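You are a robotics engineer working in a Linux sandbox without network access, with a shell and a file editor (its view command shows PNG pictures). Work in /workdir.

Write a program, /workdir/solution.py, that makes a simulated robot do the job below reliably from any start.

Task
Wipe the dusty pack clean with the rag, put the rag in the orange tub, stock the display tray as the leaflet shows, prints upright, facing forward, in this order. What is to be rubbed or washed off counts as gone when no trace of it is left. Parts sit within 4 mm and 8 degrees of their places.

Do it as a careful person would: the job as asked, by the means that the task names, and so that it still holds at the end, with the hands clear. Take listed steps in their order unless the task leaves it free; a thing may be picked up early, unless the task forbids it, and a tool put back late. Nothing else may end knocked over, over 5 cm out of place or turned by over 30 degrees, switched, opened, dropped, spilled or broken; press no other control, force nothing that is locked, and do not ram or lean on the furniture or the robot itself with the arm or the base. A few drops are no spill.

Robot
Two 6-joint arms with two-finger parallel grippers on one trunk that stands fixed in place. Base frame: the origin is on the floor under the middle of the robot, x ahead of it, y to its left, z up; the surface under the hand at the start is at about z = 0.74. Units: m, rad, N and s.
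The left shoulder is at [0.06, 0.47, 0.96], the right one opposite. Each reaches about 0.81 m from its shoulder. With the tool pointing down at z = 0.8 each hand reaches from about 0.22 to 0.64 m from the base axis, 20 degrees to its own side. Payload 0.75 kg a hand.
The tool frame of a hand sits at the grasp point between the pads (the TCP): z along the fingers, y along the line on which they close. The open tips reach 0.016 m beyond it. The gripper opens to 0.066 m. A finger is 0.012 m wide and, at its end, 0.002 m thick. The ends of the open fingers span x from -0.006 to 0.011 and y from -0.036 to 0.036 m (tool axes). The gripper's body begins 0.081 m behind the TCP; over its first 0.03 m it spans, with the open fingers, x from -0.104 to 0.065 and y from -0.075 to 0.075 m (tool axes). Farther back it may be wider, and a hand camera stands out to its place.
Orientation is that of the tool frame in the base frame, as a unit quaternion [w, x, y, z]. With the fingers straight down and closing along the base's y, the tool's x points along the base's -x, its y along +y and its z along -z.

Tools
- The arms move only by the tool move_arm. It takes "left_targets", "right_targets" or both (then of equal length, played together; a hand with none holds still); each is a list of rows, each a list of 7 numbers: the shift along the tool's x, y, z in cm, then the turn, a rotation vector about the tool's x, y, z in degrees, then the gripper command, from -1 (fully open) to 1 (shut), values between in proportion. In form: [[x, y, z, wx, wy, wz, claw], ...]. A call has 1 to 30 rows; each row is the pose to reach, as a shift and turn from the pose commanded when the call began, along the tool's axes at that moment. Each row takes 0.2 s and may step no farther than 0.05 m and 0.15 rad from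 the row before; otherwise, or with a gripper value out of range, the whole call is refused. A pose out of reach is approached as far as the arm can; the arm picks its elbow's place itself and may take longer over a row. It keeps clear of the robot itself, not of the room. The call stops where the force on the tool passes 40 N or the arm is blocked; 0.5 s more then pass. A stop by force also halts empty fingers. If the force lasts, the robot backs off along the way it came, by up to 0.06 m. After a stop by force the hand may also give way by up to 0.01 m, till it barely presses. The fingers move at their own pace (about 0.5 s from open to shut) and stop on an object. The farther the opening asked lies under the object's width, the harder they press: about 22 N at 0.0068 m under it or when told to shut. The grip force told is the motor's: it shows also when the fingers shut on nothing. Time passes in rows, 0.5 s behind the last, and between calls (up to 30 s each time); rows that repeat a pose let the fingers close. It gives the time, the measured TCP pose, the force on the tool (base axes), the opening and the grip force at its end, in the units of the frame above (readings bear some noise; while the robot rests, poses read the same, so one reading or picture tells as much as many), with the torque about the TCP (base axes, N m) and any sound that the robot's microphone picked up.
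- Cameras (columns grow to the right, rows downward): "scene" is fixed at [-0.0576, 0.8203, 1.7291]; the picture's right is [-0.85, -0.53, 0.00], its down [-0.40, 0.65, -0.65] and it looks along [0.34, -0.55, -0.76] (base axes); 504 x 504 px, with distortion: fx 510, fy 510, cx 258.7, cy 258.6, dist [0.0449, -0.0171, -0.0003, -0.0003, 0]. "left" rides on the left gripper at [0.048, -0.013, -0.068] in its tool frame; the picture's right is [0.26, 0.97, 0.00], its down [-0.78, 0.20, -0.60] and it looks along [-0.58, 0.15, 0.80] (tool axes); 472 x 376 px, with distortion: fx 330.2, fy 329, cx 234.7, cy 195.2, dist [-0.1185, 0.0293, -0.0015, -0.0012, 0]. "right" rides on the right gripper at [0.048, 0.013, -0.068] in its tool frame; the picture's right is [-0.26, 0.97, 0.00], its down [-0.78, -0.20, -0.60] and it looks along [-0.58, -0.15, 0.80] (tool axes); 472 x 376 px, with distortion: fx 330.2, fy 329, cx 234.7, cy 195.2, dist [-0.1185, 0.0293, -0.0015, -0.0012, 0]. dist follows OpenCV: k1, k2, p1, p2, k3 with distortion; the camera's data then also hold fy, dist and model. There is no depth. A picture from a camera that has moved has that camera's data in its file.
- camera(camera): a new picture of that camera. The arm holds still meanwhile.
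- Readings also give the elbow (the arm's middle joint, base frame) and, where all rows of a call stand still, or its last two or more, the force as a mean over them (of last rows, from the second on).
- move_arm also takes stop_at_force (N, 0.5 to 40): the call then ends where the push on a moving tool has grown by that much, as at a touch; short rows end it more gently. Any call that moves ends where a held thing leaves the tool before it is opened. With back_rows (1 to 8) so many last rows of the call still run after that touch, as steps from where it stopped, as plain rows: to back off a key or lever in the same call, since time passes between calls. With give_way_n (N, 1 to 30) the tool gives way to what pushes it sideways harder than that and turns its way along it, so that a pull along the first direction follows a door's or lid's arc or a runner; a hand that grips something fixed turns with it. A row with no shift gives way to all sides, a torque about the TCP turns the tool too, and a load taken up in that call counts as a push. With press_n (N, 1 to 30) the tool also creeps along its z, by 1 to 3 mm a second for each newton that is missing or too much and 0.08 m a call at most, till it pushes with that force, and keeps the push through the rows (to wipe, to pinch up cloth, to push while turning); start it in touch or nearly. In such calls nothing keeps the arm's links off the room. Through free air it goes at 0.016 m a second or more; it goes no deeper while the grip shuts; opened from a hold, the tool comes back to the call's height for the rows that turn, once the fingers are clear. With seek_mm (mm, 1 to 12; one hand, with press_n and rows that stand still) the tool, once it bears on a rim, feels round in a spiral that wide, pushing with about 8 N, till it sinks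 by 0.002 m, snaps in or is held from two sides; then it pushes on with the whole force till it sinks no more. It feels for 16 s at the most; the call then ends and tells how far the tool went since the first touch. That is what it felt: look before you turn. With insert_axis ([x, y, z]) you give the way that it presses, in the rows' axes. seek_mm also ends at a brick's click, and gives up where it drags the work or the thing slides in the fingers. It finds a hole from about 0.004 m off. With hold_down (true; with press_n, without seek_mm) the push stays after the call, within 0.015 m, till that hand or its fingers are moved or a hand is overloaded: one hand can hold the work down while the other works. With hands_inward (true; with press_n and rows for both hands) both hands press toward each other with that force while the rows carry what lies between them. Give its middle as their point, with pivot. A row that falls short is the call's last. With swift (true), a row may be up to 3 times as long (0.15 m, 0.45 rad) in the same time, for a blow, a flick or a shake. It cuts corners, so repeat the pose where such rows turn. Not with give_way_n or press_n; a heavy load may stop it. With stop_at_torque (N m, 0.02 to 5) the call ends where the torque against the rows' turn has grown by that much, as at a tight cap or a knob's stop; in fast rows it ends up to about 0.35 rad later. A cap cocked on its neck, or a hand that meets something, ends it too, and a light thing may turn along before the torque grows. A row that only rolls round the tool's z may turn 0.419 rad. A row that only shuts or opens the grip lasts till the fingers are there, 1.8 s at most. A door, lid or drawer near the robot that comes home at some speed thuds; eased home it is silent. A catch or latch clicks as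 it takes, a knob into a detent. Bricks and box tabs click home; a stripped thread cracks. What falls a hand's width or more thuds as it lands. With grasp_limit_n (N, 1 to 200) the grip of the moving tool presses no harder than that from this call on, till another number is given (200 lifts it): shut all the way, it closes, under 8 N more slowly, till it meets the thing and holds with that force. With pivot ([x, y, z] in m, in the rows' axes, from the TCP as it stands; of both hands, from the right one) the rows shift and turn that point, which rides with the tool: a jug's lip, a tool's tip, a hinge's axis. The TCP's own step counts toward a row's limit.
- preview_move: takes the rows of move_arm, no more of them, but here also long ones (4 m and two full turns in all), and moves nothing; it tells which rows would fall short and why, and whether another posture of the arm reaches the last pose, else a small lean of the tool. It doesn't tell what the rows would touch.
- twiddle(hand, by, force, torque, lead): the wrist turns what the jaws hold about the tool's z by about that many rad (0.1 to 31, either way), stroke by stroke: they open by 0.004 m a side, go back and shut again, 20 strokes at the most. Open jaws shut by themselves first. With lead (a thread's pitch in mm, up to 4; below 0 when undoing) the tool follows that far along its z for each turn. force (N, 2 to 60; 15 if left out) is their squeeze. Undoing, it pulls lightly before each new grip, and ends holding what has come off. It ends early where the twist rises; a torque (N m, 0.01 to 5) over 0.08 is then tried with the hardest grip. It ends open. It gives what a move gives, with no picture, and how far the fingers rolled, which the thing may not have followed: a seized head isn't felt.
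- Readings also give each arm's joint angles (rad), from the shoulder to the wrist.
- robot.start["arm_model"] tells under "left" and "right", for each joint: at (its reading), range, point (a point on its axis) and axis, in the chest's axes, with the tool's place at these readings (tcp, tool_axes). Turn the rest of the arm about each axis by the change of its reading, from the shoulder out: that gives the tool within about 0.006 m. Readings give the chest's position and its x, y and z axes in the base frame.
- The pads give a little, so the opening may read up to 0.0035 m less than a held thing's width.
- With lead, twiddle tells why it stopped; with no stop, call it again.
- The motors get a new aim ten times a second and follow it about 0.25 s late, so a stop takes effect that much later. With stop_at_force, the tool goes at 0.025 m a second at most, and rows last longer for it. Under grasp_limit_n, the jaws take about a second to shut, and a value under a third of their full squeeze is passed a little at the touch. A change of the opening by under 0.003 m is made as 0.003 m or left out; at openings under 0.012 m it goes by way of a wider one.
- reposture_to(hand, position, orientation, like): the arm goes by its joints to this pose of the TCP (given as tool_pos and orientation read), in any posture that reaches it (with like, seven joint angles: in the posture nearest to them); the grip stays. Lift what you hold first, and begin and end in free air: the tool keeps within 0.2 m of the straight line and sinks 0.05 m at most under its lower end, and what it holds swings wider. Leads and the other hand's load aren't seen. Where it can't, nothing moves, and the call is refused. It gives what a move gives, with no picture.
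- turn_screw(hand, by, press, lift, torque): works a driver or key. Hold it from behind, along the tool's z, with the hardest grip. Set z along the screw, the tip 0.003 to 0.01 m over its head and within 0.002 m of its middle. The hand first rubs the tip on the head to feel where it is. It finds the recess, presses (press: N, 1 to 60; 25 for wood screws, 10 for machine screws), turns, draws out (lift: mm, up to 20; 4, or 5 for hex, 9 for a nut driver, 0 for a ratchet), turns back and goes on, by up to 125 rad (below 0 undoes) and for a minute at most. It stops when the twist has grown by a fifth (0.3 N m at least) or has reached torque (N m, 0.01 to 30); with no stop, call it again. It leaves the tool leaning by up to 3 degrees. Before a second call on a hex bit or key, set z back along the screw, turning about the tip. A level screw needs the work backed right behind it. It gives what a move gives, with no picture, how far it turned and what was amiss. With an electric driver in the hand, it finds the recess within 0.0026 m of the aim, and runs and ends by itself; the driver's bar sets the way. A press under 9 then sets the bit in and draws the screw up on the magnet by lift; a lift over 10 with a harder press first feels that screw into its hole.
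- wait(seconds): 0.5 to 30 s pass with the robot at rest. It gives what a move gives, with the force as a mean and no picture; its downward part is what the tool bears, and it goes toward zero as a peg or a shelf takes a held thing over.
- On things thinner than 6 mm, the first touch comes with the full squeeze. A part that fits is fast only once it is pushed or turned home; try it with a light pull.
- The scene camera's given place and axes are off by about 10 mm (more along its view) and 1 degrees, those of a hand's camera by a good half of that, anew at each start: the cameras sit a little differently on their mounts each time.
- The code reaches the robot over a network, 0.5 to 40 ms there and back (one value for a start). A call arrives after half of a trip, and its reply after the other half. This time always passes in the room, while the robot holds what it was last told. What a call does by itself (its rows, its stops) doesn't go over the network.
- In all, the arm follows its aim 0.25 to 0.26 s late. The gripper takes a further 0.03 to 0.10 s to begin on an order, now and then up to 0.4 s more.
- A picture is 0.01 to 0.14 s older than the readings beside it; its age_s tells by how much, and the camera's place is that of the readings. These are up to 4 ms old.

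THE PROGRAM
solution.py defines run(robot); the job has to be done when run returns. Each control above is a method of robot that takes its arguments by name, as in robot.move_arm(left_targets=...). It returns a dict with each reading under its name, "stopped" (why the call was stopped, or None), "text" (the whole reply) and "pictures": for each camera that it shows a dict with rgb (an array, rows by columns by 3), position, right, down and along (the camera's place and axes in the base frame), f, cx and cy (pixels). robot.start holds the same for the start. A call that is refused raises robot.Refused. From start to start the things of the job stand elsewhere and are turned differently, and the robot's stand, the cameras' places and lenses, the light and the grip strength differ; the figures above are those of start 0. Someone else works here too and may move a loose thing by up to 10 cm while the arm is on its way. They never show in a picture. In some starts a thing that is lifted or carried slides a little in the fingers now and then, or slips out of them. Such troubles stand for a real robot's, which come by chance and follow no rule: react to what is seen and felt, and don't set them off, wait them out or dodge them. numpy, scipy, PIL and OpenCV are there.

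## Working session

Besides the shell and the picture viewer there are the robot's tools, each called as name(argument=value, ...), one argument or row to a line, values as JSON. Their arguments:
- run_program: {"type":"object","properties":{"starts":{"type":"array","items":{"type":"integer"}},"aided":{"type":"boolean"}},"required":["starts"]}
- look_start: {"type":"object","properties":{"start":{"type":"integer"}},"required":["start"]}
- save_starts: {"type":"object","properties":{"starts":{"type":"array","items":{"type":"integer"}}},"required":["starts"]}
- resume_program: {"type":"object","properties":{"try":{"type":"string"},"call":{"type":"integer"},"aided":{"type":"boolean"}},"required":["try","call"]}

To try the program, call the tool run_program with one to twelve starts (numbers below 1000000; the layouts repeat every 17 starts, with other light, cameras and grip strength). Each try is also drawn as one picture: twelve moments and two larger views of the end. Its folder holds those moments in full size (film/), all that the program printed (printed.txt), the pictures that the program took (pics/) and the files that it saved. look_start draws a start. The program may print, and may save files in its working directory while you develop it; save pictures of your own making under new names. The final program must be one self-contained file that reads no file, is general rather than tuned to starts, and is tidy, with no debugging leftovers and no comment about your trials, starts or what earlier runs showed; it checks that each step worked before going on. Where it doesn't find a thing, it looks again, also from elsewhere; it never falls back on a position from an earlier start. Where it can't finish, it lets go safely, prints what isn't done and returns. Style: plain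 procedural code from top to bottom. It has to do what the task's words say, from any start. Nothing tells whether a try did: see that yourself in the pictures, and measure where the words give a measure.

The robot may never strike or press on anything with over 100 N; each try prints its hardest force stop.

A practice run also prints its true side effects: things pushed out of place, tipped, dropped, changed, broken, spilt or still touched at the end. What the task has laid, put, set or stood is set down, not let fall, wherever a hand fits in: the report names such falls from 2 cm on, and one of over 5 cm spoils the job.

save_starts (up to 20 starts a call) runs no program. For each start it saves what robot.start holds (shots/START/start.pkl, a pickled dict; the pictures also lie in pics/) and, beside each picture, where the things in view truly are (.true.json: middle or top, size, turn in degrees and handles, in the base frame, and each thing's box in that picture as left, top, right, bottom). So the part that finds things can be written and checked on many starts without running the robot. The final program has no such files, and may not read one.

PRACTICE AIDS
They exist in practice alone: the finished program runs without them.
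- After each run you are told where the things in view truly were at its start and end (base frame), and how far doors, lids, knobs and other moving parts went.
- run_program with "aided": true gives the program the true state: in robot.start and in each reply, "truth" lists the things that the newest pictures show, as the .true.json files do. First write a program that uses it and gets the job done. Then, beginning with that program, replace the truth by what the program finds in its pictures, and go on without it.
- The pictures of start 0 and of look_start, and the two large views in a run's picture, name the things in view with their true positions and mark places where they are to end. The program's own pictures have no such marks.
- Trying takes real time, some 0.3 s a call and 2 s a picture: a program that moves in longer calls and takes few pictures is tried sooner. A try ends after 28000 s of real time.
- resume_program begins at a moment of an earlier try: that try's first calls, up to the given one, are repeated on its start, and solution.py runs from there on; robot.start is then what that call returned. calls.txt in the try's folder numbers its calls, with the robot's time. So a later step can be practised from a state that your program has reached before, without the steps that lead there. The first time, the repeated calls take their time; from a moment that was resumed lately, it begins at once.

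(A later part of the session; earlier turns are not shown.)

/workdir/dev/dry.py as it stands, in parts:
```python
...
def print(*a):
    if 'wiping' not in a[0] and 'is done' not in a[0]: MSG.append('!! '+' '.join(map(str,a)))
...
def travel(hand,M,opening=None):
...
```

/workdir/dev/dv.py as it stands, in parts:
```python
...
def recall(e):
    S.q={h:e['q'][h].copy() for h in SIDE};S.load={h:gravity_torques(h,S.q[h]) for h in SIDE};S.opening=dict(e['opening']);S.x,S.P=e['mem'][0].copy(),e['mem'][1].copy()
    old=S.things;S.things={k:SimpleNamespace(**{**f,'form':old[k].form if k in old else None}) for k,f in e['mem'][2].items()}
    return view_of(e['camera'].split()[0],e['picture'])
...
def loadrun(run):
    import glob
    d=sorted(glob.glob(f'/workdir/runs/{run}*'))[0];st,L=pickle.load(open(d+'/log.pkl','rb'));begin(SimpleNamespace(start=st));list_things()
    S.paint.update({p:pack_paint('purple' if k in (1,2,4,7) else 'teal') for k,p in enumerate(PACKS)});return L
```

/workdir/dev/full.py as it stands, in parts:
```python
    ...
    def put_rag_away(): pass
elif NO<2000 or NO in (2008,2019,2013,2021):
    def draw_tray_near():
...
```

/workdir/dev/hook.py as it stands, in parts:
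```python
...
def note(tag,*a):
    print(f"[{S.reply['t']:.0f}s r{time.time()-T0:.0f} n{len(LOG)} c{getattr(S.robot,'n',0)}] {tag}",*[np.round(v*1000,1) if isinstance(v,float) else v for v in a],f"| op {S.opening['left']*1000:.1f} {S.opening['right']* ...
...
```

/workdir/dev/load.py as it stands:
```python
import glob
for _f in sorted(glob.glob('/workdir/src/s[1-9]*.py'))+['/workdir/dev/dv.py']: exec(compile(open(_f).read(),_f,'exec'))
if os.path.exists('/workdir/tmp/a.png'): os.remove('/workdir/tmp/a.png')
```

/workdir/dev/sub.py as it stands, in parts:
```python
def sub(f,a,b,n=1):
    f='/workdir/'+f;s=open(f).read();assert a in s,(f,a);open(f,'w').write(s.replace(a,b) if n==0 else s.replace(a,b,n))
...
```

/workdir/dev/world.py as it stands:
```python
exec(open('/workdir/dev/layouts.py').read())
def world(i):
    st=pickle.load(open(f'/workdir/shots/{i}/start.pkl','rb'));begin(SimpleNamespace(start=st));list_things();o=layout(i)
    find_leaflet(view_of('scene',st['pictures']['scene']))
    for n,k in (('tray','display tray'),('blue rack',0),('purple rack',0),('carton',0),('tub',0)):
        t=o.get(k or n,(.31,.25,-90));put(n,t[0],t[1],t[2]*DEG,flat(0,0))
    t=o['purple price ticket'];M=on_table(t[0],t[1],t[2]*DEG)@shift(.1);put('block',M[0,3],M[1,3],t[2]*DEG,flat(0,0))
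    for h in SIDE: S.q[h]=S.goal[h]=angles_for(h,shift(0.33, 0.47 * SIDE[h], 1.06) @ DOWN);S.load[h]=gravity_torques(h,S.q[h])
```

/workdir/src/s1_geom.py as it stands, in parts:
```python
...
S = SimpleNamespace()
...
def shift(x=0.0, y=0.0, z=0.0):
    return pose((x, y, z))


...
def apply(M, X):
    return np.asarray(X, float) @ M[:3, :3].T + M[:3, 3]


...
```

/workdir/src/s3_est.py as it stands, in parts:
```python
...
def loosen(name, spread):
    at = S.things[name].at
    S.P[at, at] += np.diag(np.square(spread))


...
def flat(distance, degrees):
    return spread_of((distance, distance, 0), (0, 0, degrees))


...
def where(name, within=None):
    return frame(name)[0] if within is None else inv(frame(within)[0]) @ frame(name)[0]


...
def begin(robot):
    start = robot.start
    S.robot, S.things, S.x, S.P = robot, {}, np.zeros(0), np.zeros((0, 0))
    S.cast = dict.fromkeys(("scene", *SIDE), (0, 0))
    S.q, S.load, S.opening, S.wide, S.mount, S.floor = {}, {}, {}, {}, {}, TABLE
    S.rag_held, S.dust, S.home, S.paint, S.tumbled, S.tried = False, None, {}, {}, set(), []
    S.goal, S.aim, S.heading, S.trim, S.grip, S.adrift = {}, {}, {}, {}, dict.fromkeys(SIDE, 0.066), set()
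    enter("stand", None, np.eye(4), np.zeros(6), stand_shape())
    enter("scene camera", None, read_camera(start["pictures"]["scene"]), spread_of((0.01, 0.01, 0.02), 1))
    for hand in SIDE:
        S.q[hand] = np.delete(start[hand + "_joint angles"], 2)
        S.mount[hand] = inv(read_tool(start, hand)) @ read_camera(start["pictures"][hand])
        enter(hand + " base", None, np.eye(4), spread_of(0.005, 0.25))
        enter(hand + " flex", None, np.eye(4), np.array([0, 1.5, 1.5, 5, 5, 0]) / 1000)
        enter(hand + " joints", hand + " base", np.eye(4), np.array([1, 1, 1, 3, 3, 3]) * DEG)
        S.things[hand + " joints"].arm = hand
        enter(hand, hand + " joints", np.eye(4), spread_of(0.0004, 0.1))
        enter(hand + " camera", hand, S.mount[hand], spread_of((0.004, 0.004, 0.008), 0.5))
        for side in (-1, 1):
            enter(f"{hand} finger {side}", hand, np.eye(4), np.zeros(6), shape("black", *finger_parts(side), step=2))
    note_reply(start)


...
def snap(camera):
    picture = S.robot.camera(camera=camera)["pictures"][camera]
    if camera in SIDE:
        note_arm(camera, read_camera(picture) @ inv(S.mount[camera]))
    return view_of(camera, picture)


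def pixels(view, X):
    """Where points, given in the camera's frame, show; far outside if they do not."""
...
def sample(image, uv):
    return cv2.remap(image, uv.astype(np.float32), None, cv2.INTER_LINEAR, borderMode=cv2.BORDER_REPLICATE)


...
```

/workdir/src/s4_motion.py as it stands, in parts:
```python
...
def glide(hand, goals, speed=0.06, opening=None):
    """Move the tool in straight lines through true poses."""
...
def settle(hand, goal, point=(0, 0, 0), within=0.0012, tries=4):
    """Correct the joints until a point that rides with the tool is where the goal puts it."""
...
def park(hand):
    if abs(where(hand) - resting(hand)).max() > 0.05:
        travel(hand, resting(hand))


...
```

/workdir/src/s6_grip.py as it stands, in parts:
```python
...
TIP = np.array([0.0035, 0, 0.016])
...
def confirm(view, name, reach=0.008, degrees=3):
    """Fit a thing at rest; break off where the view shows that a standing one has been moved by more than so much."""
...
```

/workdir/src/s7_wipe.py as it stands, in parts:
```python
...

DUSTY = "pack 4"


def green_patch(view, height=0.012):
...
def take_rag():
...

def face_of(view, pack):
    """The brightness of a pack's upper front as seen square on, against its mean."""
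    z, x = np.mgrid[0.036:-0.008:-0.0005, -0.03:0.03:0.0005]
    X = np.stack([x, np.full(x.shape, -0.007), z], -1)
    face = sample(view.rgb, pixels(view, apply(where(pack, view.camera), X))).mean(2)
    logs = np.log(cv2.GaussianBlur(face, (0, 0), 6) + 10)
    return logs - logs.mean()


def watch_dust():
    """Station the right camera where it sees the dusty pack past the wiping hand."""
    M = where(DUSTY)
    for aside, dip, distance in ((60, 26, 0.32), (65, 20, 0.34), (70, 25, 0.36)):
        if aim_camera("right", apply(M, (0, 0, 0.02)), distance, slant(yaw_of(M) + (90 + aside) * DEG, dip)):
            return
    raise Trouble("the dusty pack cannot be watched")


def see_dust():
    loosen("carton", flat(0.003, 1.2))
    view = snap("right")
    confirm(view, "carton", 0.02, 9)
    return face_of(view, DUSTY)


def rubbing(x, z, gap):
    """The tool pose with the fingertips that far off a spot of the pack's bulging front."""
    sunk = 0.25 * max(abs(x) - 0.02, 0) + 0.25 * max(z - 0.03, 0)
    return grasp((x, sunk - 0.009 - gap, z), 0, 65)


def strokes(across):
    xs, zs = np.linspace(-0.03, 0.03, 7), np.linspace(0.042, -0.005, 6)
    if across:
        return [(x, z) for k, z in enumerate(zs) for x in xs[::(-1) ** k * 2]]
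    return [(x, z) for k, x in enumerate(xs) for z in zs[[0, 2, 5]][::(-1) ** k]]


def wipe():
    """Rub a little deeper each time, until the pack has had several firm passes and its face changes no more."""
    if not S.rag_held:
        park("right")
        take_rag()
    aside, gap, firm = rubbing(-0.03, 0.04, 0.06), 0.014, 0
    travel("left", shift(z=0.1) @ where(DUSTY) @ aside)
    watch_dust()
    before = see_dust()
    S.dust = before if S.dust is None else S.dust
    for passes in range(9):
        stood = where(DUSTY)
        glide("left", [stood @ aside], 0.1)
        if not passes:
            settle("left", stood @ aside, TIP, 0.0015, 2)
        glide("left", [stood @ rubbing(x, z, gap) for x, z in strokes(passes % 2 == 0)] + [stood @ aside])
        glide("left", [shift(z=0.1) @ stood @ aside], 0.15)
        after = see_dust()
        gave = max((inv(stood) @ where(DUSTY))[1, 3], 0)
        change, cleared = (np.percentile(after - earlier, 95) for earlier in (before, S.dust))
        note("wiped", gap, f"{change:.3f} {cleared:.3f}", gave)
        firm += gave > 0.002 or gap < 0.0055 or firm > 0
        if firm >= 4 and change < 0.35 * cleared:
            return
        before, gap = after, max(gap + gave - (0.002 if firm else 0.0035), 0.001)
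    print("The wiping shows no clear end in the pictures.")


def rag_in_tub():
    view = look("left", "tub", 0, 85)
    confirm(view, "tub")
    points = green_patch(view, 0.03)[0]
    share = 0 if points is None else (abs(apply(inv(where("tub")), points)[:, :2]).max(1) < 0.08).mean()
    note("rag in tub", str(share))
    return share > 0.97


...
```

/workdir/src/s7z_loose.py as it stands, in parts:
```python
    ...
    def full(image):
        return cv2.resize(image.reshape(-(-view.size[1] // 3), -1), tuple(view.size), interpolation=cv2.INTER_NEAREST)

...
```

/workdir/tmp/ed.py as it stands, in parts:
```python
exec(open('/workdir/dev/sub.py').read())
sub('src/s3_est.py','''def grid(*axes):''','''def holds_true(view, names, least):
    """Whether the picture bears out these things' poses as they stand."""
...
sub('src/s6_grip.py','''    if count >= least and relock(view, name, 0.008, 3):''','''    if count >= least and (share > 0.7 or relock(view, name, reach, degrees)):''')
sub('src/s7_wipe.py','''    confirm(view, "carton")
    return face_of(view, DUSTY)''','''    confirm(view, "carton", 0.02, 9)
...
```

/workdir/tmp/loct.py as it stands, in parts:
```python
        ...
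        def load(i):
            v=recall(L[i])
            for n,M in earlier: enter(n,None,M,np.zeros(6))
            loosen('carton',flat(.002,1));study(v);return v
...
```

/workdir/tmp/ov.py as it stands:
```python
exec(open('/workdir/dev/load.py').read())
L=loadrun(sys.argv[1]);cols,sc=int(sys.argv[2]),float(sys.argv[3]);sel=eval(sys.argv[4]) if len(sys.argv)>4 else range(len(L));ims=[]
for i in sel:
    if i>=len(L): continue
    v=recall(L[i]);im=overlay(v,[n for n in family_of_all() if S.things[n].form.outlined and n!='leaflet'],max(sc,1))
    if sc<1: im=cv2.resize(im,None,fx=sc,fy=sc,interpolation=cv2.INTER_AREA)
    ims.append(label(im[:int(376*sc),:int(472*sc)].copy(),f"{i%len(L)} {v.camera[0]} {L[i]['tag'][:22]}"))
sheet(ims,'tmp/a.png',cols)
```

```bash
cd /workdir && cat > tmp/dm.py <<'E'
exec(open('/workdir/dev/load.py').read())
def shade(view):
    z, x = np.mgrid[0.036:-0.008:-0.0005, -0.03:0.03:0.0005]
    X = np.stack([x, np.full(x.shape, -0.007), z], -1)
    f=sample(view.rgb, pixels(view, apply(where('pack 4', view.camera), X))).mean(2)
    f=np.log(cv2.GaussianBlur(f,(0,0),2)+10)
    a=f[(x>-.016)&(x<-.002)&(z>.009)&(z<.017)];b=f[(x>.012)&(x<.026)&(z>.014)&(z<.026)];c=f[(x>-.02)&(x<.0)&(z>.009)&(z<.028)]
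    return np.median(b)-np.median(a),np.percentile(b,70)-np.percentile(c,70)
for d in sorted(glob.glob(f'/workdir/runs/{sys.argv[1]}_*')):
    L=loadrun(os.path.basename(d));I=[i for i,e in enumerate(L) if e['tag'].startswith('see_dust')]
    print(d[-4:],' '.join('%.2f/%.2f'%shade(recall(L[i])) for i in I))
E
python3 tmp/dm.py 027; python3 tmp/dm.py 026
```

```text
1020 0.58/0.45 0.00/0.02 -0.07/-0.06 -0.04/-0.03 -0.03/-0.02 -0.04/-0.03
1027 0.59/0.47 -0.02/-0.02 0.03/0.04 0.10/0.10 0.09/0.09
1029 0.49/0.39 -0.09/-0.12 -0.14/-0.14 -0.14/-0.14 -0.15/-0.14
1031 0.57/0.44 -0.03/-0.01 -0.00/0.00 -0.03/-0.02 -0.03/-0.03
1042 0.59/0.52 0.02/0.05 0.10/0.11 0.10/0.12 0.08/0.09 0.09/0.09
2008 0.57/0.49 0.06/0.09 0.09/0.10 0.11/0.11 0.10/0.10
2013 0.63/0.53 0.05/0.06 0.07/0.07 0.07/0.07 0.05/0.06
2019 0.57/0.47 0.62/0.54 0.50/0.44 0.50/0.40 0.51/0.42
2021 0.45/0.36 -0.12/-0.10 -0.18/-0.15 -0.17/-0.15 -0.17/-0.15 -0.17/-0.14
2006 0.57/0.46 0.38/0.32 0.21/0.23 0.14/0.12 0.05/0.07
2008 0.56/0.47 0.15/0.03
2009 0.54/0.41 0.10/0.14 0.06/0.10 0.04/0.14 0.08/0.17
2010 0.60/0.49 0.42/0.28 0.21/0.25 0.48/0.31 0.44/0.45
2011 0.58/0.48 0.68/0.56 0.33/0.36 0.26/0.26 0.36/0.45 0.33/0.42
2013 0.63/0.54 0.70/0.61 0.70/0.61 0.55/0.58 0.63/0.48 0.57/0.51 0.61/0.50 0.25/0.34 0.23/0.30 0.20/0.39
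2014 0.55/0.42 0.06/0.06 0.02/0.03 -0.04/-0.01 -0.06/-0.08 -0.06/-0.04
2015 0.51/0.41 0.27/0.27 0.23/0.26 0.18/0.21 0.18/0.23
2017 0.57/0.44 0.08/0.06 0.03/0.02 -0.10/-0.09 -0.04/-0.01 0.04/0.02
2019 0.58/0.47 0.15/0.04
2021 0.46/0.35 -0.08/-0.04 0.16/-0.06 0.29/-0.02 0.32/0.33 0.38/0.43 0.20/0.26
2022 0.54/0.44 0.24/0.27 0.25/0.28 0.23/0.28 0.17/0.30
```

```bash
cd /workdir && cat > tmp/dm.py <<'E'
exec(open('/workdir/dev/load.py').read())
def shade(view):
    z, x = np.mgrid[0.036:-0.008:-0.0005, -0.03:0.03:0.0005]
    X = np.stack([x, np.full(x.shape, -0.007), z], -1)
    f=sample(view.rgb, pixels(view, apply(where('pack 4', view.camera), X))).mean(2)
    g=np.log(cv2.GaussianBlur(f,(0,0),2)+10)
    bare=(z>0.0115+0.121*x)&(np.hypot(x,z)<0.03)
    return np.percentile(g[bare],85)-np.percentile(g[bare],30),np.percentile(g[bare],85)-np.percentile(g[bare],50)
for d in sorted(glob.glob(f'/workdir/runs/{sys.argv[1]}_*')):
    L=loadrun(os.path.basename(d));I=[i for i,e in enumerate(L) if e['tag'].startswith('see_dust')]
    print(d[-4:],' '.join('%.2f/%.2f'%shade(recall(L[i])) for i in I))
E
python3 tmp/dm.py 027
```

```text
1020 0.51/0.28 0.11/0.08 0.10/0.07 0.10/0.06 0.10/0.07 0.10/0.06
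1027 0.52/0.28 0.13/0.09 0.12/0.08 0.14/0.11 0.14/0.10
1029 0.43/0.25 0.16/0.10 0.16/0.10 0.17/0.10 0.18/0.11
1031 0.49/0.27 0.11/0.07 0.11/0.08 0.11/0.07 0.10/0.07
1042 0.53/0.33 0.10/0.07 0.13/0.08 0.12/0.08 0.14/0.09 0.13/0.09
2008 0.50/0.30 0.10/0.08 0.13/0.09 0.14/0.09 0.15/0.09
2013 0.54/0.33 0.13/0.10 0.13/0.10 0.14/0.10 0.14/0.10
2019 0.50/0.28 0.54/0.33 0.41/0.25 0.42/0.24 0.43/0.26
2021 0.41/0.24 0.12/0.07 0.15/0.08 0.16/0.09 0.16/0.10 0.16/0.10
```

```bash
cd /workdir && python3 - <<'E'
exec(open('dev/sub.py').read())
s=open('src/s7_wipe.py').read()
a=s.index('def face_of');b=s.index('def watch_dust')
s=s[:a]+s[b:]
a=s.index('def see_dust');b=s.index('def rubbing')
s=s[:a]+'''def see_dust():
    """How blotchy the crackers above the dusty pack's band look, as the spread of their log brightness."""
    loosen("carton", flat(0.003, 1.2))
    view = snap("right")
    confirm(view, "carton", 0.02, 9)
    z, x = np.mgrid[0.036:0:-0.0005, -0.033:0.033:0.0005]
    face = sample(view.rgb, pixels(view, apply(where(DUSTY, view.camera), np.stack([x, np.full(x.shape, -0.007), z], -1))))
    logs = np.log(cv2.GaussianBlur(face.mean(2), (0, 0), 2) + 10)[(z > 0.0115 + 0.121 * x) & (np.hypot(x, z) < 0.03)]
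    return np.percentile(logs, 85) - np.percentile(logs, 30)


'''+s[b:]
a=s.index('def wipe()');b=s.index('def rag_in_tub')
s=s[:a]+'''def wipe():
    """Rub in turn across and down: deeper while dust shows, then three more times as the carton just gives way."""
    if not S.rag_held:
        park("right")
        take_rag()
    aside, gap, clean = rubbing(-0.03, 0.04, 0.06), 0.014, 0
    travel("left", shift(z=0.1) @ where(DUSTY) @ aside)
    watch_dust()
    see_dust()
    for passes in range(10):
        stood = where(DUSTY)
        glide("left", [stood @ aside], 0.1)
        if not passes:
            settle("left", stood @ aside, TIP, 0.0015, 2)
        glide("left", [stood @ rubbing(x, z, gap) for x, z in strokes(passes % 2 == 0)] + [stood @ aside])
        glide("left", [shift(z=0.1) @ stood @ aside], 0.15)
        dust = see_dust()
        clean = clean + 1 if dust < CLEAN else 0
        gave = max((inv(stood) @ where(DUSTY))[1, 3], 0)
        note("wiped", gap, f"{dust:.2f}", gave)
        if clean == 4:
            return
        gap = np.clip(gap + gave - 0.0025, 0.002, 0.019 if clean else 0.012)
    print("The wiping shows no clear end in the pictures.")


'''+s[b:]
s=s.replace('DUSTY = "pack 4"\n','DUSTY = "pack 4"\nCLEAN = 0.26  # the most that clean crackers vary in log brightness\n')
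open('src/s7_wipe.py','w').write(s)
sub('src/s3_est.py','S.rag_held, S.dust, S.home, S.paint, S.tumbled, S.tried = False, None, {}, {}, set(), []','S.rag_held, S.home, S.paint, S.tumbled, S.tried = False, {}, {}, set(), []')
E
grep -n "S.dust\|face_of" src/*.py dev/*.py; cat dev/x3.py dev/x2.py; sed -i 's/ or NO in (2008,2019,2013,2021)/ or NO in (2019,)/' dev/full.py; ./mk.sh dev/dv.py dev/hook.py dev/full.py
```

```text
dev/dry.py:51:def face_of(view,pack): return np.random.rand(5,5)*(0 if len(WORST)>0 and S.rag_held else 0)+(np.eye(5) if S.rag_held else 0)

# dev experiment: 1020..1039 open the fingers during the rag's first lift; 1040..1059 aim 8 cm beside the rag at first
ONCE=[True]
if 1020<=NO<1040:
    _follow3=follow
    def follow(hand,path,opening=None):
        if S.rag_held and ONCE[0]:
            ONCE[0]=False;_follow3(hand,path[:6+NO%6],opening);note('release rag')
            try: set_grip(hand,S.wide[hand])
            except Trouble: pass
            raise Dropped(hand)
        _follow3(hand,path,opening)
if 1040<=NO<1060:
    _find_rag=find_rag
    def find_rag(hint=None):
        m,b=_find_rag(hint)
        if ONCE[0]: ONCE[0]=False;m=m+(0.0,-0.07,0)
        return m,b

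# dev experiment: open the fingers early in some lifts, and let the program recover
import random
random.seed(NO)
LEFT=[None];DONE=set()
_seize=seize
def seize(name,hand,G,deg):
    first=S.things[name].parent not in SIDE and name not in DONE
    _seize(name,hand,G,deg)
    if first and random.random()<(.5 if name in PACKS else .9 if name in CARDS else .4): LEFT[0]=random.randint(4,10);DONE.add(name)
_follow=follow
def follow(hand,path,opening=None):
    if LEFT[0] is not None and held(hand):
        n=min(LEFT[0],len(path));LEFT[0]=None
        _follow(hand,path[:n],opening);note('release',held(hand)[0],n)
        try: set_grip(hand,S.wide[hand])
        except Trouble: pass
        raise Dropped(hand)
    _follow(hand,path,opening)
```

```bash
cd /workdir && sed -i '51s/.*/def see_dust(): return 0.1/' dev/dry.py && grep -n "see_dust" dev/dry.py
```

```text
51:def see_dust(): return 0.1
```

run_program(
  starts=[2019,1016,1067,1004,1009,1015],
  aided=true,
)

```text
start 2019: the program ran to its end; ended at 325 s after 137 calls; force stops 0; side effects: none; picture: runs/028_start2019/film.png
truly, at the start (base frame, m): rag middle [0.332, 0.112, 0.752], its own corners [[0.418, 0.166, 0.747], [0.359, 0.109, 0.743], [0.275, 0.022, 0.743], [0.288, 0.169, 0.743]], 50% lying open; dusty pack middle [0.513, 0.148, 0.804], turned -93.0 degrees; tub top [0.35, 0.269, 0.744], turned -89.0 degrees; display tray middle [0.439, -0.092, 0.767], turned -90.0 degrees; purple rack middle [0.606, -0.473, 0.767], turned 118.0 degrees; new sweet cracker pack middle [0.555, 0.246, 0.804], turned -93.0 degrees; new sweet cracker pack middle [0.591, 0.244, 0.804], turned -93.0 degrees; new sweet cracker pack middle [0.621, 0.142, 0.804], turned -93.0 degrees; purple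 price ticket middle [0.337, -0.298, 0.785], turned -76.0 degrees; blue rack middle [0.55, -0.295, 0.767], turned -95.0 degrees; new salted cracker pack middle [0.519, 0.248, 0.804], turned -93.0 degrees; new salted cracker pack middle [0.549, 0.146, 0.804], turned -93.0 degrees; new salted cracker pack middle [0.585, 0.144, 0.804], turned -93.0 degrees; new salted cracker pack middle [0.627, 0.242, 0.804], turned -93.0 degrees; blue price ticket middle [0.357, -0.376, 0.785], turned -76.0 degrees; red sign middle [0.387, -0.482, 0.83], turned -76.0 degrees
truly, at the end (base frame, m): rag middle [0.377, 0.268, 0.761], its own corners [[0.411, 0.2, 0.747], [0.394, 0.254, 0.756], [0.288, 0.252, 0.747], [0.373, 0.311, 0.747]], 41% lying open; dusty pack middle [0.603, 0.12, 0.804], turned -75.0 degrees; tub top [0.35, 0.269, 0.744], turned -89.0 degrees; display tray middle [0.439, -0.092, 0.767], turned -90.0 degrees; purple rack middle [0.606, -0.473, 0.767], turned 118.0 degrees; new sweet cracker pack middle [0.611, 0.226, 0.804], turned -75.0 degrees; new sweet cracker pack middle [0.645, 0.236, 0.804], turned -75.0 degrees; new sweet cracker pack middle [0.707, 0.149, 0.804], turned -75.0 degrees; purple price ticket middle [0.337, -0.298, 0.785], turned -76.0 degrees; blue rack middle [0.55, -0.295, 0.767], turned -95.0 degrees; new salted cracker pack middle [0.576, 0.217, 0.804], turned -75.0 degrees; new salted cracker pack middle [0.637, 0.13, 0.804], turned -75.0 degrees; new salted cracker pack middle [0.672, 0.139, 0.804], turned -75.0 degrees; new salted cracker pack middle [0.68, 0.245, 0.804], turned -75.0 degrees; blue price ticket middle [0.357, -0.376, 0.785], turned -76.0 degrees; red sign middle [0.387, -0.482, 0.83], turned -76.0 degrees
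n39 wipe: Moved: carton
pa? ra? pa? pa? pa? ti? ra? pa? pa? pa? pa? ti? si?

start 1016: the program ran to its end; ended at 241 s after 113 calls; force stops 0; side effects: none; picture: runs/028_start1016/film.png
truly, at the start (base frame, m): rag middle [0.332, 0.112, 0.752], its own corners [[0.418, 0.166, 0.747], [0.359, 0.109, 0.743], [0.275, 0.022, 0.743], [0.288, 0.169, 0.743]], 50% lying open; dusty pack middle [0.513, 0.148, 0.804], turned -93.0 degrees; tub top [0.35, 0.269, 0.744], turned -89.0 degrees; display tray middle [0.439, -0.092, 0.767], turned -90.0 degrees; purple rack middle [0.606, -0.473, 0.767], turned 118.0 degrees; new sweet cracker pack middle [0.555, 0.246, 0.804], turned -93.0 degrees; new sweet cracker pack middle [0.591, 0.244, 0.804], turned -93.0 degrees; new sweet cracker pack middle [0.621, 0.142, 0.804], turned -93.0 degrees; purple price ticket middle [0.337, -0.298, 0.785], turned -76.0 degrees; blue rack middle [0.55, -0.295, 0.767], turned -95.0 degrees; new salted cracker pack middle [0.519, 0.248, 0.804], turned -93.0 degrees; new salted cracker pack middle [0.549, 0.146, 0.804], turned -93.0 degrees; new salted cracker pack middle [0.585, 0.144, 0.804], turned -93.0 degrees; new salted cracker pack middle [0.627, 0.242, 0.804], turned -93.0 degrees; blue price ticket middle [0.357, -0.376, 0.785], turned -76.0 degrees; orange tub middle [0.35, 0.269, 0.76], turned -89.0 degrees
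truly, at the end (base frame, m): rag middle [0.367, 0.28, 0.76], its own corners [[0.396, 0.226, 0.747], [0.386, 0.274, 0.752], [0.277, 0.249, 0.747], [0.37, 0.344, 0.746]], 44% lying open; dusty pack middle [0.525, 0.141, 0.804], turned -90.0 degrees; tub top [0.35, 0.269, 0.744], turned -89.0 degrees; display tray middle [0.439, -0.092, 0.767], turned -90.0 degrees; purple rack middle [0.606, -0.473, 0.767], turned 118.0 degrees; new sweet cracker pack middle [0.562, 0.241, 0.804], turned -90.0 degrees; new sweet cracker pack middle [0.598, 0.241, 0.804], turned -90.0 degrees; new sweet cracker pack middle [0.633, 0.141, 0.804], turned -90.0 degrees; blue rack middle [0.55, -0.295, 0.767], turned -95.0 degrees; new salted cracker pack middle [0.526, 0.241, 0.804], turned -90.0 degrees; new salted cracker pack middle [0.561, 0.141, 0.804], turned -90.0 degrees; new salted cracker pack middle [0.597, 0.141, 0.804], turned -90.0 degrees; new salted cracker pack middle [0.634, 0.241, 0.804], turned -90.0 degrees; red sign middle [0.387, -0.482, 0.83], turned -76.0 degrees; delivery insert middle [0.57, 0.191, 0.767], turned -90.0 degrees; orange tub middle [0.35, 0.269, 0.76], turned -89.0 degrees
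pa? ra? pa? pa? pa? ra? pa? pa? pa? pa? si?

start 1067: the program ran to its end; ended at 142 s after 81 calls; force stops 0; side effects: none; picture: runs/028_start1067/film.png
truly, at the start (base frame, m): rag middle [0.332, 0.112, 0.752], its own corners [[0.418, 0.166, 0.747], [0.359, 0.109, 0.743], [0.275, 0.022, 0.743], [0.288, 0.169, 0.743]], 50% lying open; dusty pack middle [0.514, 0.148, 0.804], turned -93.0 degrees; display tray middle [0.439, -0.092, 0.767], turned -90.0 degrees; purple rack middle [0.606, -0.473, 0.767], turned 118.0 degrees; new sweet cracker pack middle [0.555, 0.246, 0.804], turned -93.0 degrees; new sweet cracker pack middle [0.591, 0.244, 0.804], turned -93.0 degrees; new sweet cracker pack middle [0.621, 0.142, 0.804], turned -93.0 degrees; purple price ticket middle [0.337, -0.298, 0.785], turned -76.0 degrees; blue rack middle [0.55, -0.295, 0.767], turned -95.0 degrees; new salted cracker pack middle [0.519, 0.248, 0.804], turned -93.0 degrees; new salted cracker pack middle [0.549, 0.146, 0.804], turned -93.0 degrees; new salted cracker pack middle [0.585, 0.144, 0.804], turned -93.0 degrees; new salted cracker pack middle [0.627, 0.242, 0.804], turned -93.0 degrees; blue price ticket middle [0.357, -0.376, 0.785], turned -76.0 degrees; red sign middle [0.387, -0.482, 0.83], turned -76.0 degrees; orange tub middle [0.35, 0.269, 0.76], turned -89.0 degrees
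truly, at the end (base frame, m): rag middle [0.332, 0.112, 0.752], its own corners [[0.418, 0.166, 0.747], [0.359, 0.109, 0.743], [0.275, 0.022, 0.743], [0.288, 0.169, 0.743]], 50% lying open; dusty pack middle [0.514, 0.148, 0.804], turned -93.0 degrees; tub top [0.35, 0.269, 0.744], turned -89.0 degrees; display tray middle [0.439, -0.092, 0.767], turned -90.0 degrees; purple rack middle [0.606, -0.473, 0.767], turned 118.0 degrees; new sweet cracker pack middle [0.555, 0.246, 0.804], turned -93.0 degrees; new sweet cracker pack middle [0.591, 0.244, 0.804], turned -93.0 degrees; new sweet cracker pack middle [0.621, 0.142, 0.804], turned -93.0 degrees; purple price ticket middle [0.337, -0.298, 0.785], turned -76.0 degrees; blue rack middle [0.55, -0.295, 0.767], turned -95.0 degrees; new salted cracker pack middle [0.519, 0.248, 0.804], turned -93.0 degrees; new salted cracker pack middle [0.549, 0.146, 0.804], turned -93.0 degrees; new salted cracker pack middle [0.585, 0.144, 0.804], turned -93.0 degrees; new salted cracker pack middle [0.627, 0.242, 0.804], turned -93.0 degrees; blue price ticket middle [0.357, -0.376, 0.785], turned -76.0 degrees; red sign middle [0.387, -0.482, 0.83], turned -76.0 degrees
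n22 survey: Trouble: the tub is nowhere to be seen
n28 survey: Trouble: the tub is nowhere to be seen
n34 survey: Trouble: the tub is nowhere to be seen
n40 survey: Trouble: the tub is nowhere to be seen
n40 Not done: find the things, tell the packs apart, wipe the dusty pack, put the rag in the tub, draw the tray near, set the purple rack, set the blue rack, stock purple pack 1, stock purple pack 2, stock purple pack 3, stock purple pack 4, stock blue pack 1, stock blue pack 2, stock blue pack 3, put the carton back, stock blue pack 4, plug in the sign, put the tray back, plug in the purple ticket, plug in the blue ticket
pa? ra? pa? pa? pa? ti? ra? pa? pa? pa? pa? ti? si?

start 1004: the program ran to its end; ended at 234 s after 111 calls; force stops 0; side effects: none; picture: runs/028_start1004/film.png
truly, at the start (base frame, m): rag middle [0.282, 0.112, 0.752], its own corners [[0.368, 0.166, 0.747], [0.309, 0.109, 0.743], [0.225, 0.022, 0.743], [0.238, 0.169, 0.743]], 50% lying open; dusty pack middle [0.472, 0.136, 0.804], turned -82.0 degrees; tub top [0.303, 0.267, 0.744], turned -93.0 degrees; display tray middle [0.422, -0.094, 0.767], turned -86.0 degrees; purple rack middle [0.423, -0.511, 0.767], turned 107.0 degrees; new sweet cracker pack middle [0.493, 0.24, 0.804], turned -82.0 degrees; new sweet cracker pack middle [0.528, 0.245, 0.804], turned -82.0 degrees; new sweet cracker pack middle [0.578, 0.151, 0.804], turned -82.0 degrees; purple price ticket middle [0.276, -0.261, 0.785], turned -90.0 degrees; blue rack middle [0.466, -0.318, 0.767], turned 86.0 degrees; new salted cracker pack middle [0.457, 0.235, 0.804], turned -82.0 degrees; new salted cracker pack middle [0.507, 0.141, 0.804], turned -82.0 degrees; new salted cracker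 pack middle [0.543, 0.146, 0.804], turned -82.0 degrees; new salted cracker pack middle [0.564, 0.25, 0.804], turned -82.0 degrees; blue price ticket middle [0.276, -0.341, 0.785], turned -90.0 degrees; red sign middle [0.279, -0.451, 0.83], turned -90.0 degrees
truly, at the end (base frame, m): rag middle [0.323, 0.274, 0.761], its own corners [[0.349, 0.21, 0.747], [0.328, 0.255, 0.753], [0.235, 0.255, 0.747], [0.326, 0.338, 0.746]], 43% lying open; dusty pack middle [0.489, 0.129, 0.804], turned -77.0 degrees; tub top [0.303, 0.267, 0.744], turned -93.0 degrees; display tray middle [0.422, -0.094, 0.767], turned -86.0 degrees; purple rack middle [0.423, -0.511, 0.767], turned 107.0 degrees; new sweet cracker pack middle [0.502, 0.235, 0.804], turned -77.0 degrees; new sweet cracker pack middle [0.537, 0.243, 0.804], turned -77.0 degrees; new sweet cracker pack middle [0.594, 0.153, 0.804], turned -77.0 degrees; purple price ticket middle [0.276, -0.261, 0.785], turned -90.0 degrees; blue rack middle [0.466, -0.318, 0.767], turned 86.0 degrees; new salted cracker pack middle [0.467, 0.227, 0.804], turned -77.0 degrees; new salted cracker pack middle [0.524, 0.138, 0.804], turned -77.0 degrees; new salted cracker pack middle [0.559, 0.145, 0.804], turned -77.0 degrees; new salted cracker pack middle [0.572, 0.251, 0.804], turned -77.0 degrees; blue price ticket middle [0.276, -0.341, 0.785], turned -90.0 degrees; red sign middle [0.279, -0.451, 0.83], turned -90.0 degrees
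pa? ra? pa? pa? pa? ti? ra? pa? pa? pa? pa? ti? si?

start 1009: the program ran to its end; ended at 246 s after 117 calls; force stops 0; side effects: none; picture: runs/028_start1009/film.png
truly, at the start (base frame, m): rag middle [0.282, 0.162, 0.752], its own corners [[0.368, 0.216, 0.747], [0.309, 0.159, 0.743], [0.225, 0.072, 0.743], [0.238, 0.219, 0.743]], 50% lying open; dusty pack middle [0.46, 0.172, 0.804], turned -91.0 degrees; tub top [0.309, 0.357, 0.744], turned -99.0 degrees; display tray middle [0.458, -0.075, 0.767], turned -91.0 degrees; purple rack middle [0.459, -0.451, 0.767], turned 105.0 degrees; new sweet cracker pack middle [0.496, 0.272, 0.804], turned -91.0 degrees; new sweet cracker pack middle [0.532, 0.272, 0.804], turned -91.0 degrees; new sweet cracker pack middle [0.568, 0.171, 0.804], turned -91.0 degrees; purple price ticket middle [0.282, -0.152, 0.785], turned -89.0 degrees; blue rack middle [0.454, -0.274, 0.767], turned -95.0 degrees; new salted cracker pack middle [0.46, 0.272, 0.804], turned -91.0 degrees; new salted cracker pack middle [0.496, 0.172, 0.804], turned -91.0 degrees; new salted cracker pack middle [0.532, 0.172, 0.804], turned -91.0 degrees; new salted cracker pack middle [0.568, 0.271, 0.804], turned -91.0 degrees; blue price ticket middle [0.282, -0.232, 0.785], turned -89.0 degrees; red sign middle [0.285, -0.342, 0.83], turned -89.0 degrees
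truly, at the end (base frame, m): rag middle [0.306, 0.365, 0.762], its own corners [[0.34, 0.308, 0.747], [0.304, 0.35, 0.747], [0.243, 0.348, 0.747], [0.305, 0.433, 0.746]], 42% lying open; dusty pack middle [0.481, 0.161, 0.804], turned -85.0 degrees; tub top [0.309, 0.357, 0.744], turned -99.0 degrees; display tray middle [0.458, -0.075, 0.767], turned -91.0 degrees; purple rack middle [0.459, -0.451, 0.767], turned 105.0 degrees; new sweet cracker pack middle [0.508, 0.264, 0.804], turned -85.0 degrees; new sweet cracker pack middle [0.544, 0.267, 0.804], turned -85.0 degrees; new sweet cracker pack middle [0.588, 0.17, 0.804], turned -85.0 degrees; purple price ticket middle [0.282, -0.152, 0.785], turned -89.0 degrees; blue rack middle [0.454, -0.274, 0.767], turned -95.0 degrees; new salted cracker pack middle [0.472, 0.261, 0.804], turned -85.0 degrees; new salted cracker pack middle [0.517, 0.164, 0.804], turned -85.0 degrees; new salted cracker pack middle [0.553, 0.167, 0.804], turned -85.0 degrees; new salted cracker pack middle [0.58, 0.27, 0.804], turned -85.0 degrees; blue price ticket middle [0.282, -0.232, 0.785], turned -89.0 degrees; red sign middle [0.285, -0.342, 0.83], turned -89.0 degrees
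pa? ra? pa? pa? pa? ti? ra? pa? pa? pa? pa? ti? si?

start 1015: the program ran to its end; ended at 214 s after 101 calls; force stops 0; side effects: none; picture: runs/028_start1015/film.png
truly, at the start (base frame, m): rag middle [0.282, 0.112, 0.752], its own corners [[0.368, 0.166, 0.747], [0.309, 0.109, 0.743], [0.225, 0.022, 0.743], [0.238, 0.169, 0.743]], 50% lying open; dusty pack middle [0.455, 0.156, 0.804], turned -93.0 degrees; tub top [0.303, 0.316, 0.744], turned -97.0 degrees; display tray middle [0.464, -0.086, 0.767], turned -86.0 degrees; purple rack middle [0.525, -0.451, 0.767], turned -15.0 degrees; new sweet cracker pack middle [0.497, 0.254, 0.804], turned -93.0 degrees; new sweet cracker pack middle [0.532, 0.252, 0.804], turned -93.0 degrees; new sweet cracker pack middle [0.563, 0.15, 0.804], turned -93.0 degrees; purple price ticket middle [0.294, -0.261, 0.785], turned -80.0 degrees; blue rack middle [0.471, -0.287, 0.767], turned -91.0 degrees; new salted cracker pack middle [0.461, 0.256, 0.804], turned -93.0 degrees; new salted cracker pack middle [0.491, 0.154, 0.804], turned -93.0 degrees; new salted cracker pack middle [0.527, 0.152, 0.804], turned -93.0 degrees; new salted cracker pack middle [0.568, 0.25, 0.804], turned -93.0 degrees; blue price ticket middle [0.309, -0.34, 0.785], turned -80.0 degrees; red sign middle [0.33, -0.448, 0.83], turned -80.0 degrees
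truly, at the end (base frame, m): rag middle [0.295, 0.329, 0.761], its own corners [[0.352, 0.272, 0.747], [0.302, 0.309, 0.747], [0.226, 0.297, 0.747], [0.297, 0.391, 0.746]], 41% lying open; dusty pack middle [0.468, 0.147, 0.804], turned -89.0 degrees; tub top [0.303, 0.316, 0.744], turned -97.0 degrees; display tray middle [0.464, -0.086, 0.767], turned -86.0 degrees; purple rack middle [0.525, -0.451, 0.767], turned -15.0 degrees; new sweet cracker pack middle [0.503, 0.247, 0.804], turned -89.0 degrees; new sweet cracker pack middle [0.539, 0.248, 0.804], turned -89.0 degrees; new sweet cracker pack middle [0.576, 0.148, 0.804], turned -89.0 degrees; purple price ticket middle [0.294, -0.261, 0.785], turned -80.0 degrees; blue rack middle [0.471, -0.287, 0.767], turned -91.0 degrees; new salted cracker pack middle [0.467, 0.247, 0.804], turned -89.0 degrees; new salted cracker pack middle [0.504, 0.148, 0.804], turned -89.0 degrees; new salted cracker pack middle [0.54, 0.148, 0.804], turned -89.0 degrees; new salted cracker pack middle [0.575, 0.248, 0.804], turned -89.0 degrees; blue price ticket middle [0.309, -0.34, 0.785], turned -80.0 degrees; red sign middle [0.33, -0.448, 0.83], turned -80.0 degrees
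pa? ra? pa? pa? pa? ti? ra? pa? pa? pa? pa? ti? si?
```

```bash
cd /workdir; for d in runs/028*; do echo -n "${d:5} "; grep wiped $d/notes.txt | sed -E 's/.*wiped ([^|]*)\|.*/\1;/' | tr -d '\n'; echo; done; python3 tmp/ov.py 028_start1067 4 0.95 "range(15,27)"; python3 - <<'E'
import pickle
st,L=pickle.load(open('/workdir/runs/028_start1067/log.pkl','rb'))
for i in range(14,24): print(i,L[i]['tag'],L[i].get('locks'))
E
```

```text
028_start1004 14.0 0.07 3.0 ;14.5 0.06 3.3 ;15.3 0.07 7.9 ;19.0 0.08 1.8 ;
028_start1009 14.0 0.12 3.5 ;15.0 0.12 5.9 ;18.4 0.14 6.7 ;19.0 0.15 5.3 ;
028_start1015 14.0 0.13 6.5 ;18.0 0.12 6.4 ;19.0 0.13 0.2 ;16.7 0.14 1.3 ;
028_start1016 14.0 0.48 0.7 ;12.0 0.12 4.4 ;13.9 0.12 7.2 ;18.5 0.12 0.4 ;16.4 0.13 0.1 ;
028_start1067 
028_start2019 14.0 0.54 13.4 ;12.0 0.49 17.7 ;12.0 0.43 16.9 ;12.0 0.41 15.2 ;14.0 0.10 7.0 ;18.5 0.10 0.0 ;16.0 0.11 4.3 ;17.8 0.11 0 ;
14 look<find [('block', 212), ('tray', 121), ('blue rack', 227), ('purple rack', 95)]
15 look<check [('block', 205), ('tray', 159), ('blue rack', 170), ('purple rack', 0)]
16 find<survey None
17 look<find [('tub', 0)]
18 look<find None
19 look<find None
20 look<find None
21 look<find None
22 find<survey None
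23 look<find [('tub', 0)]
```

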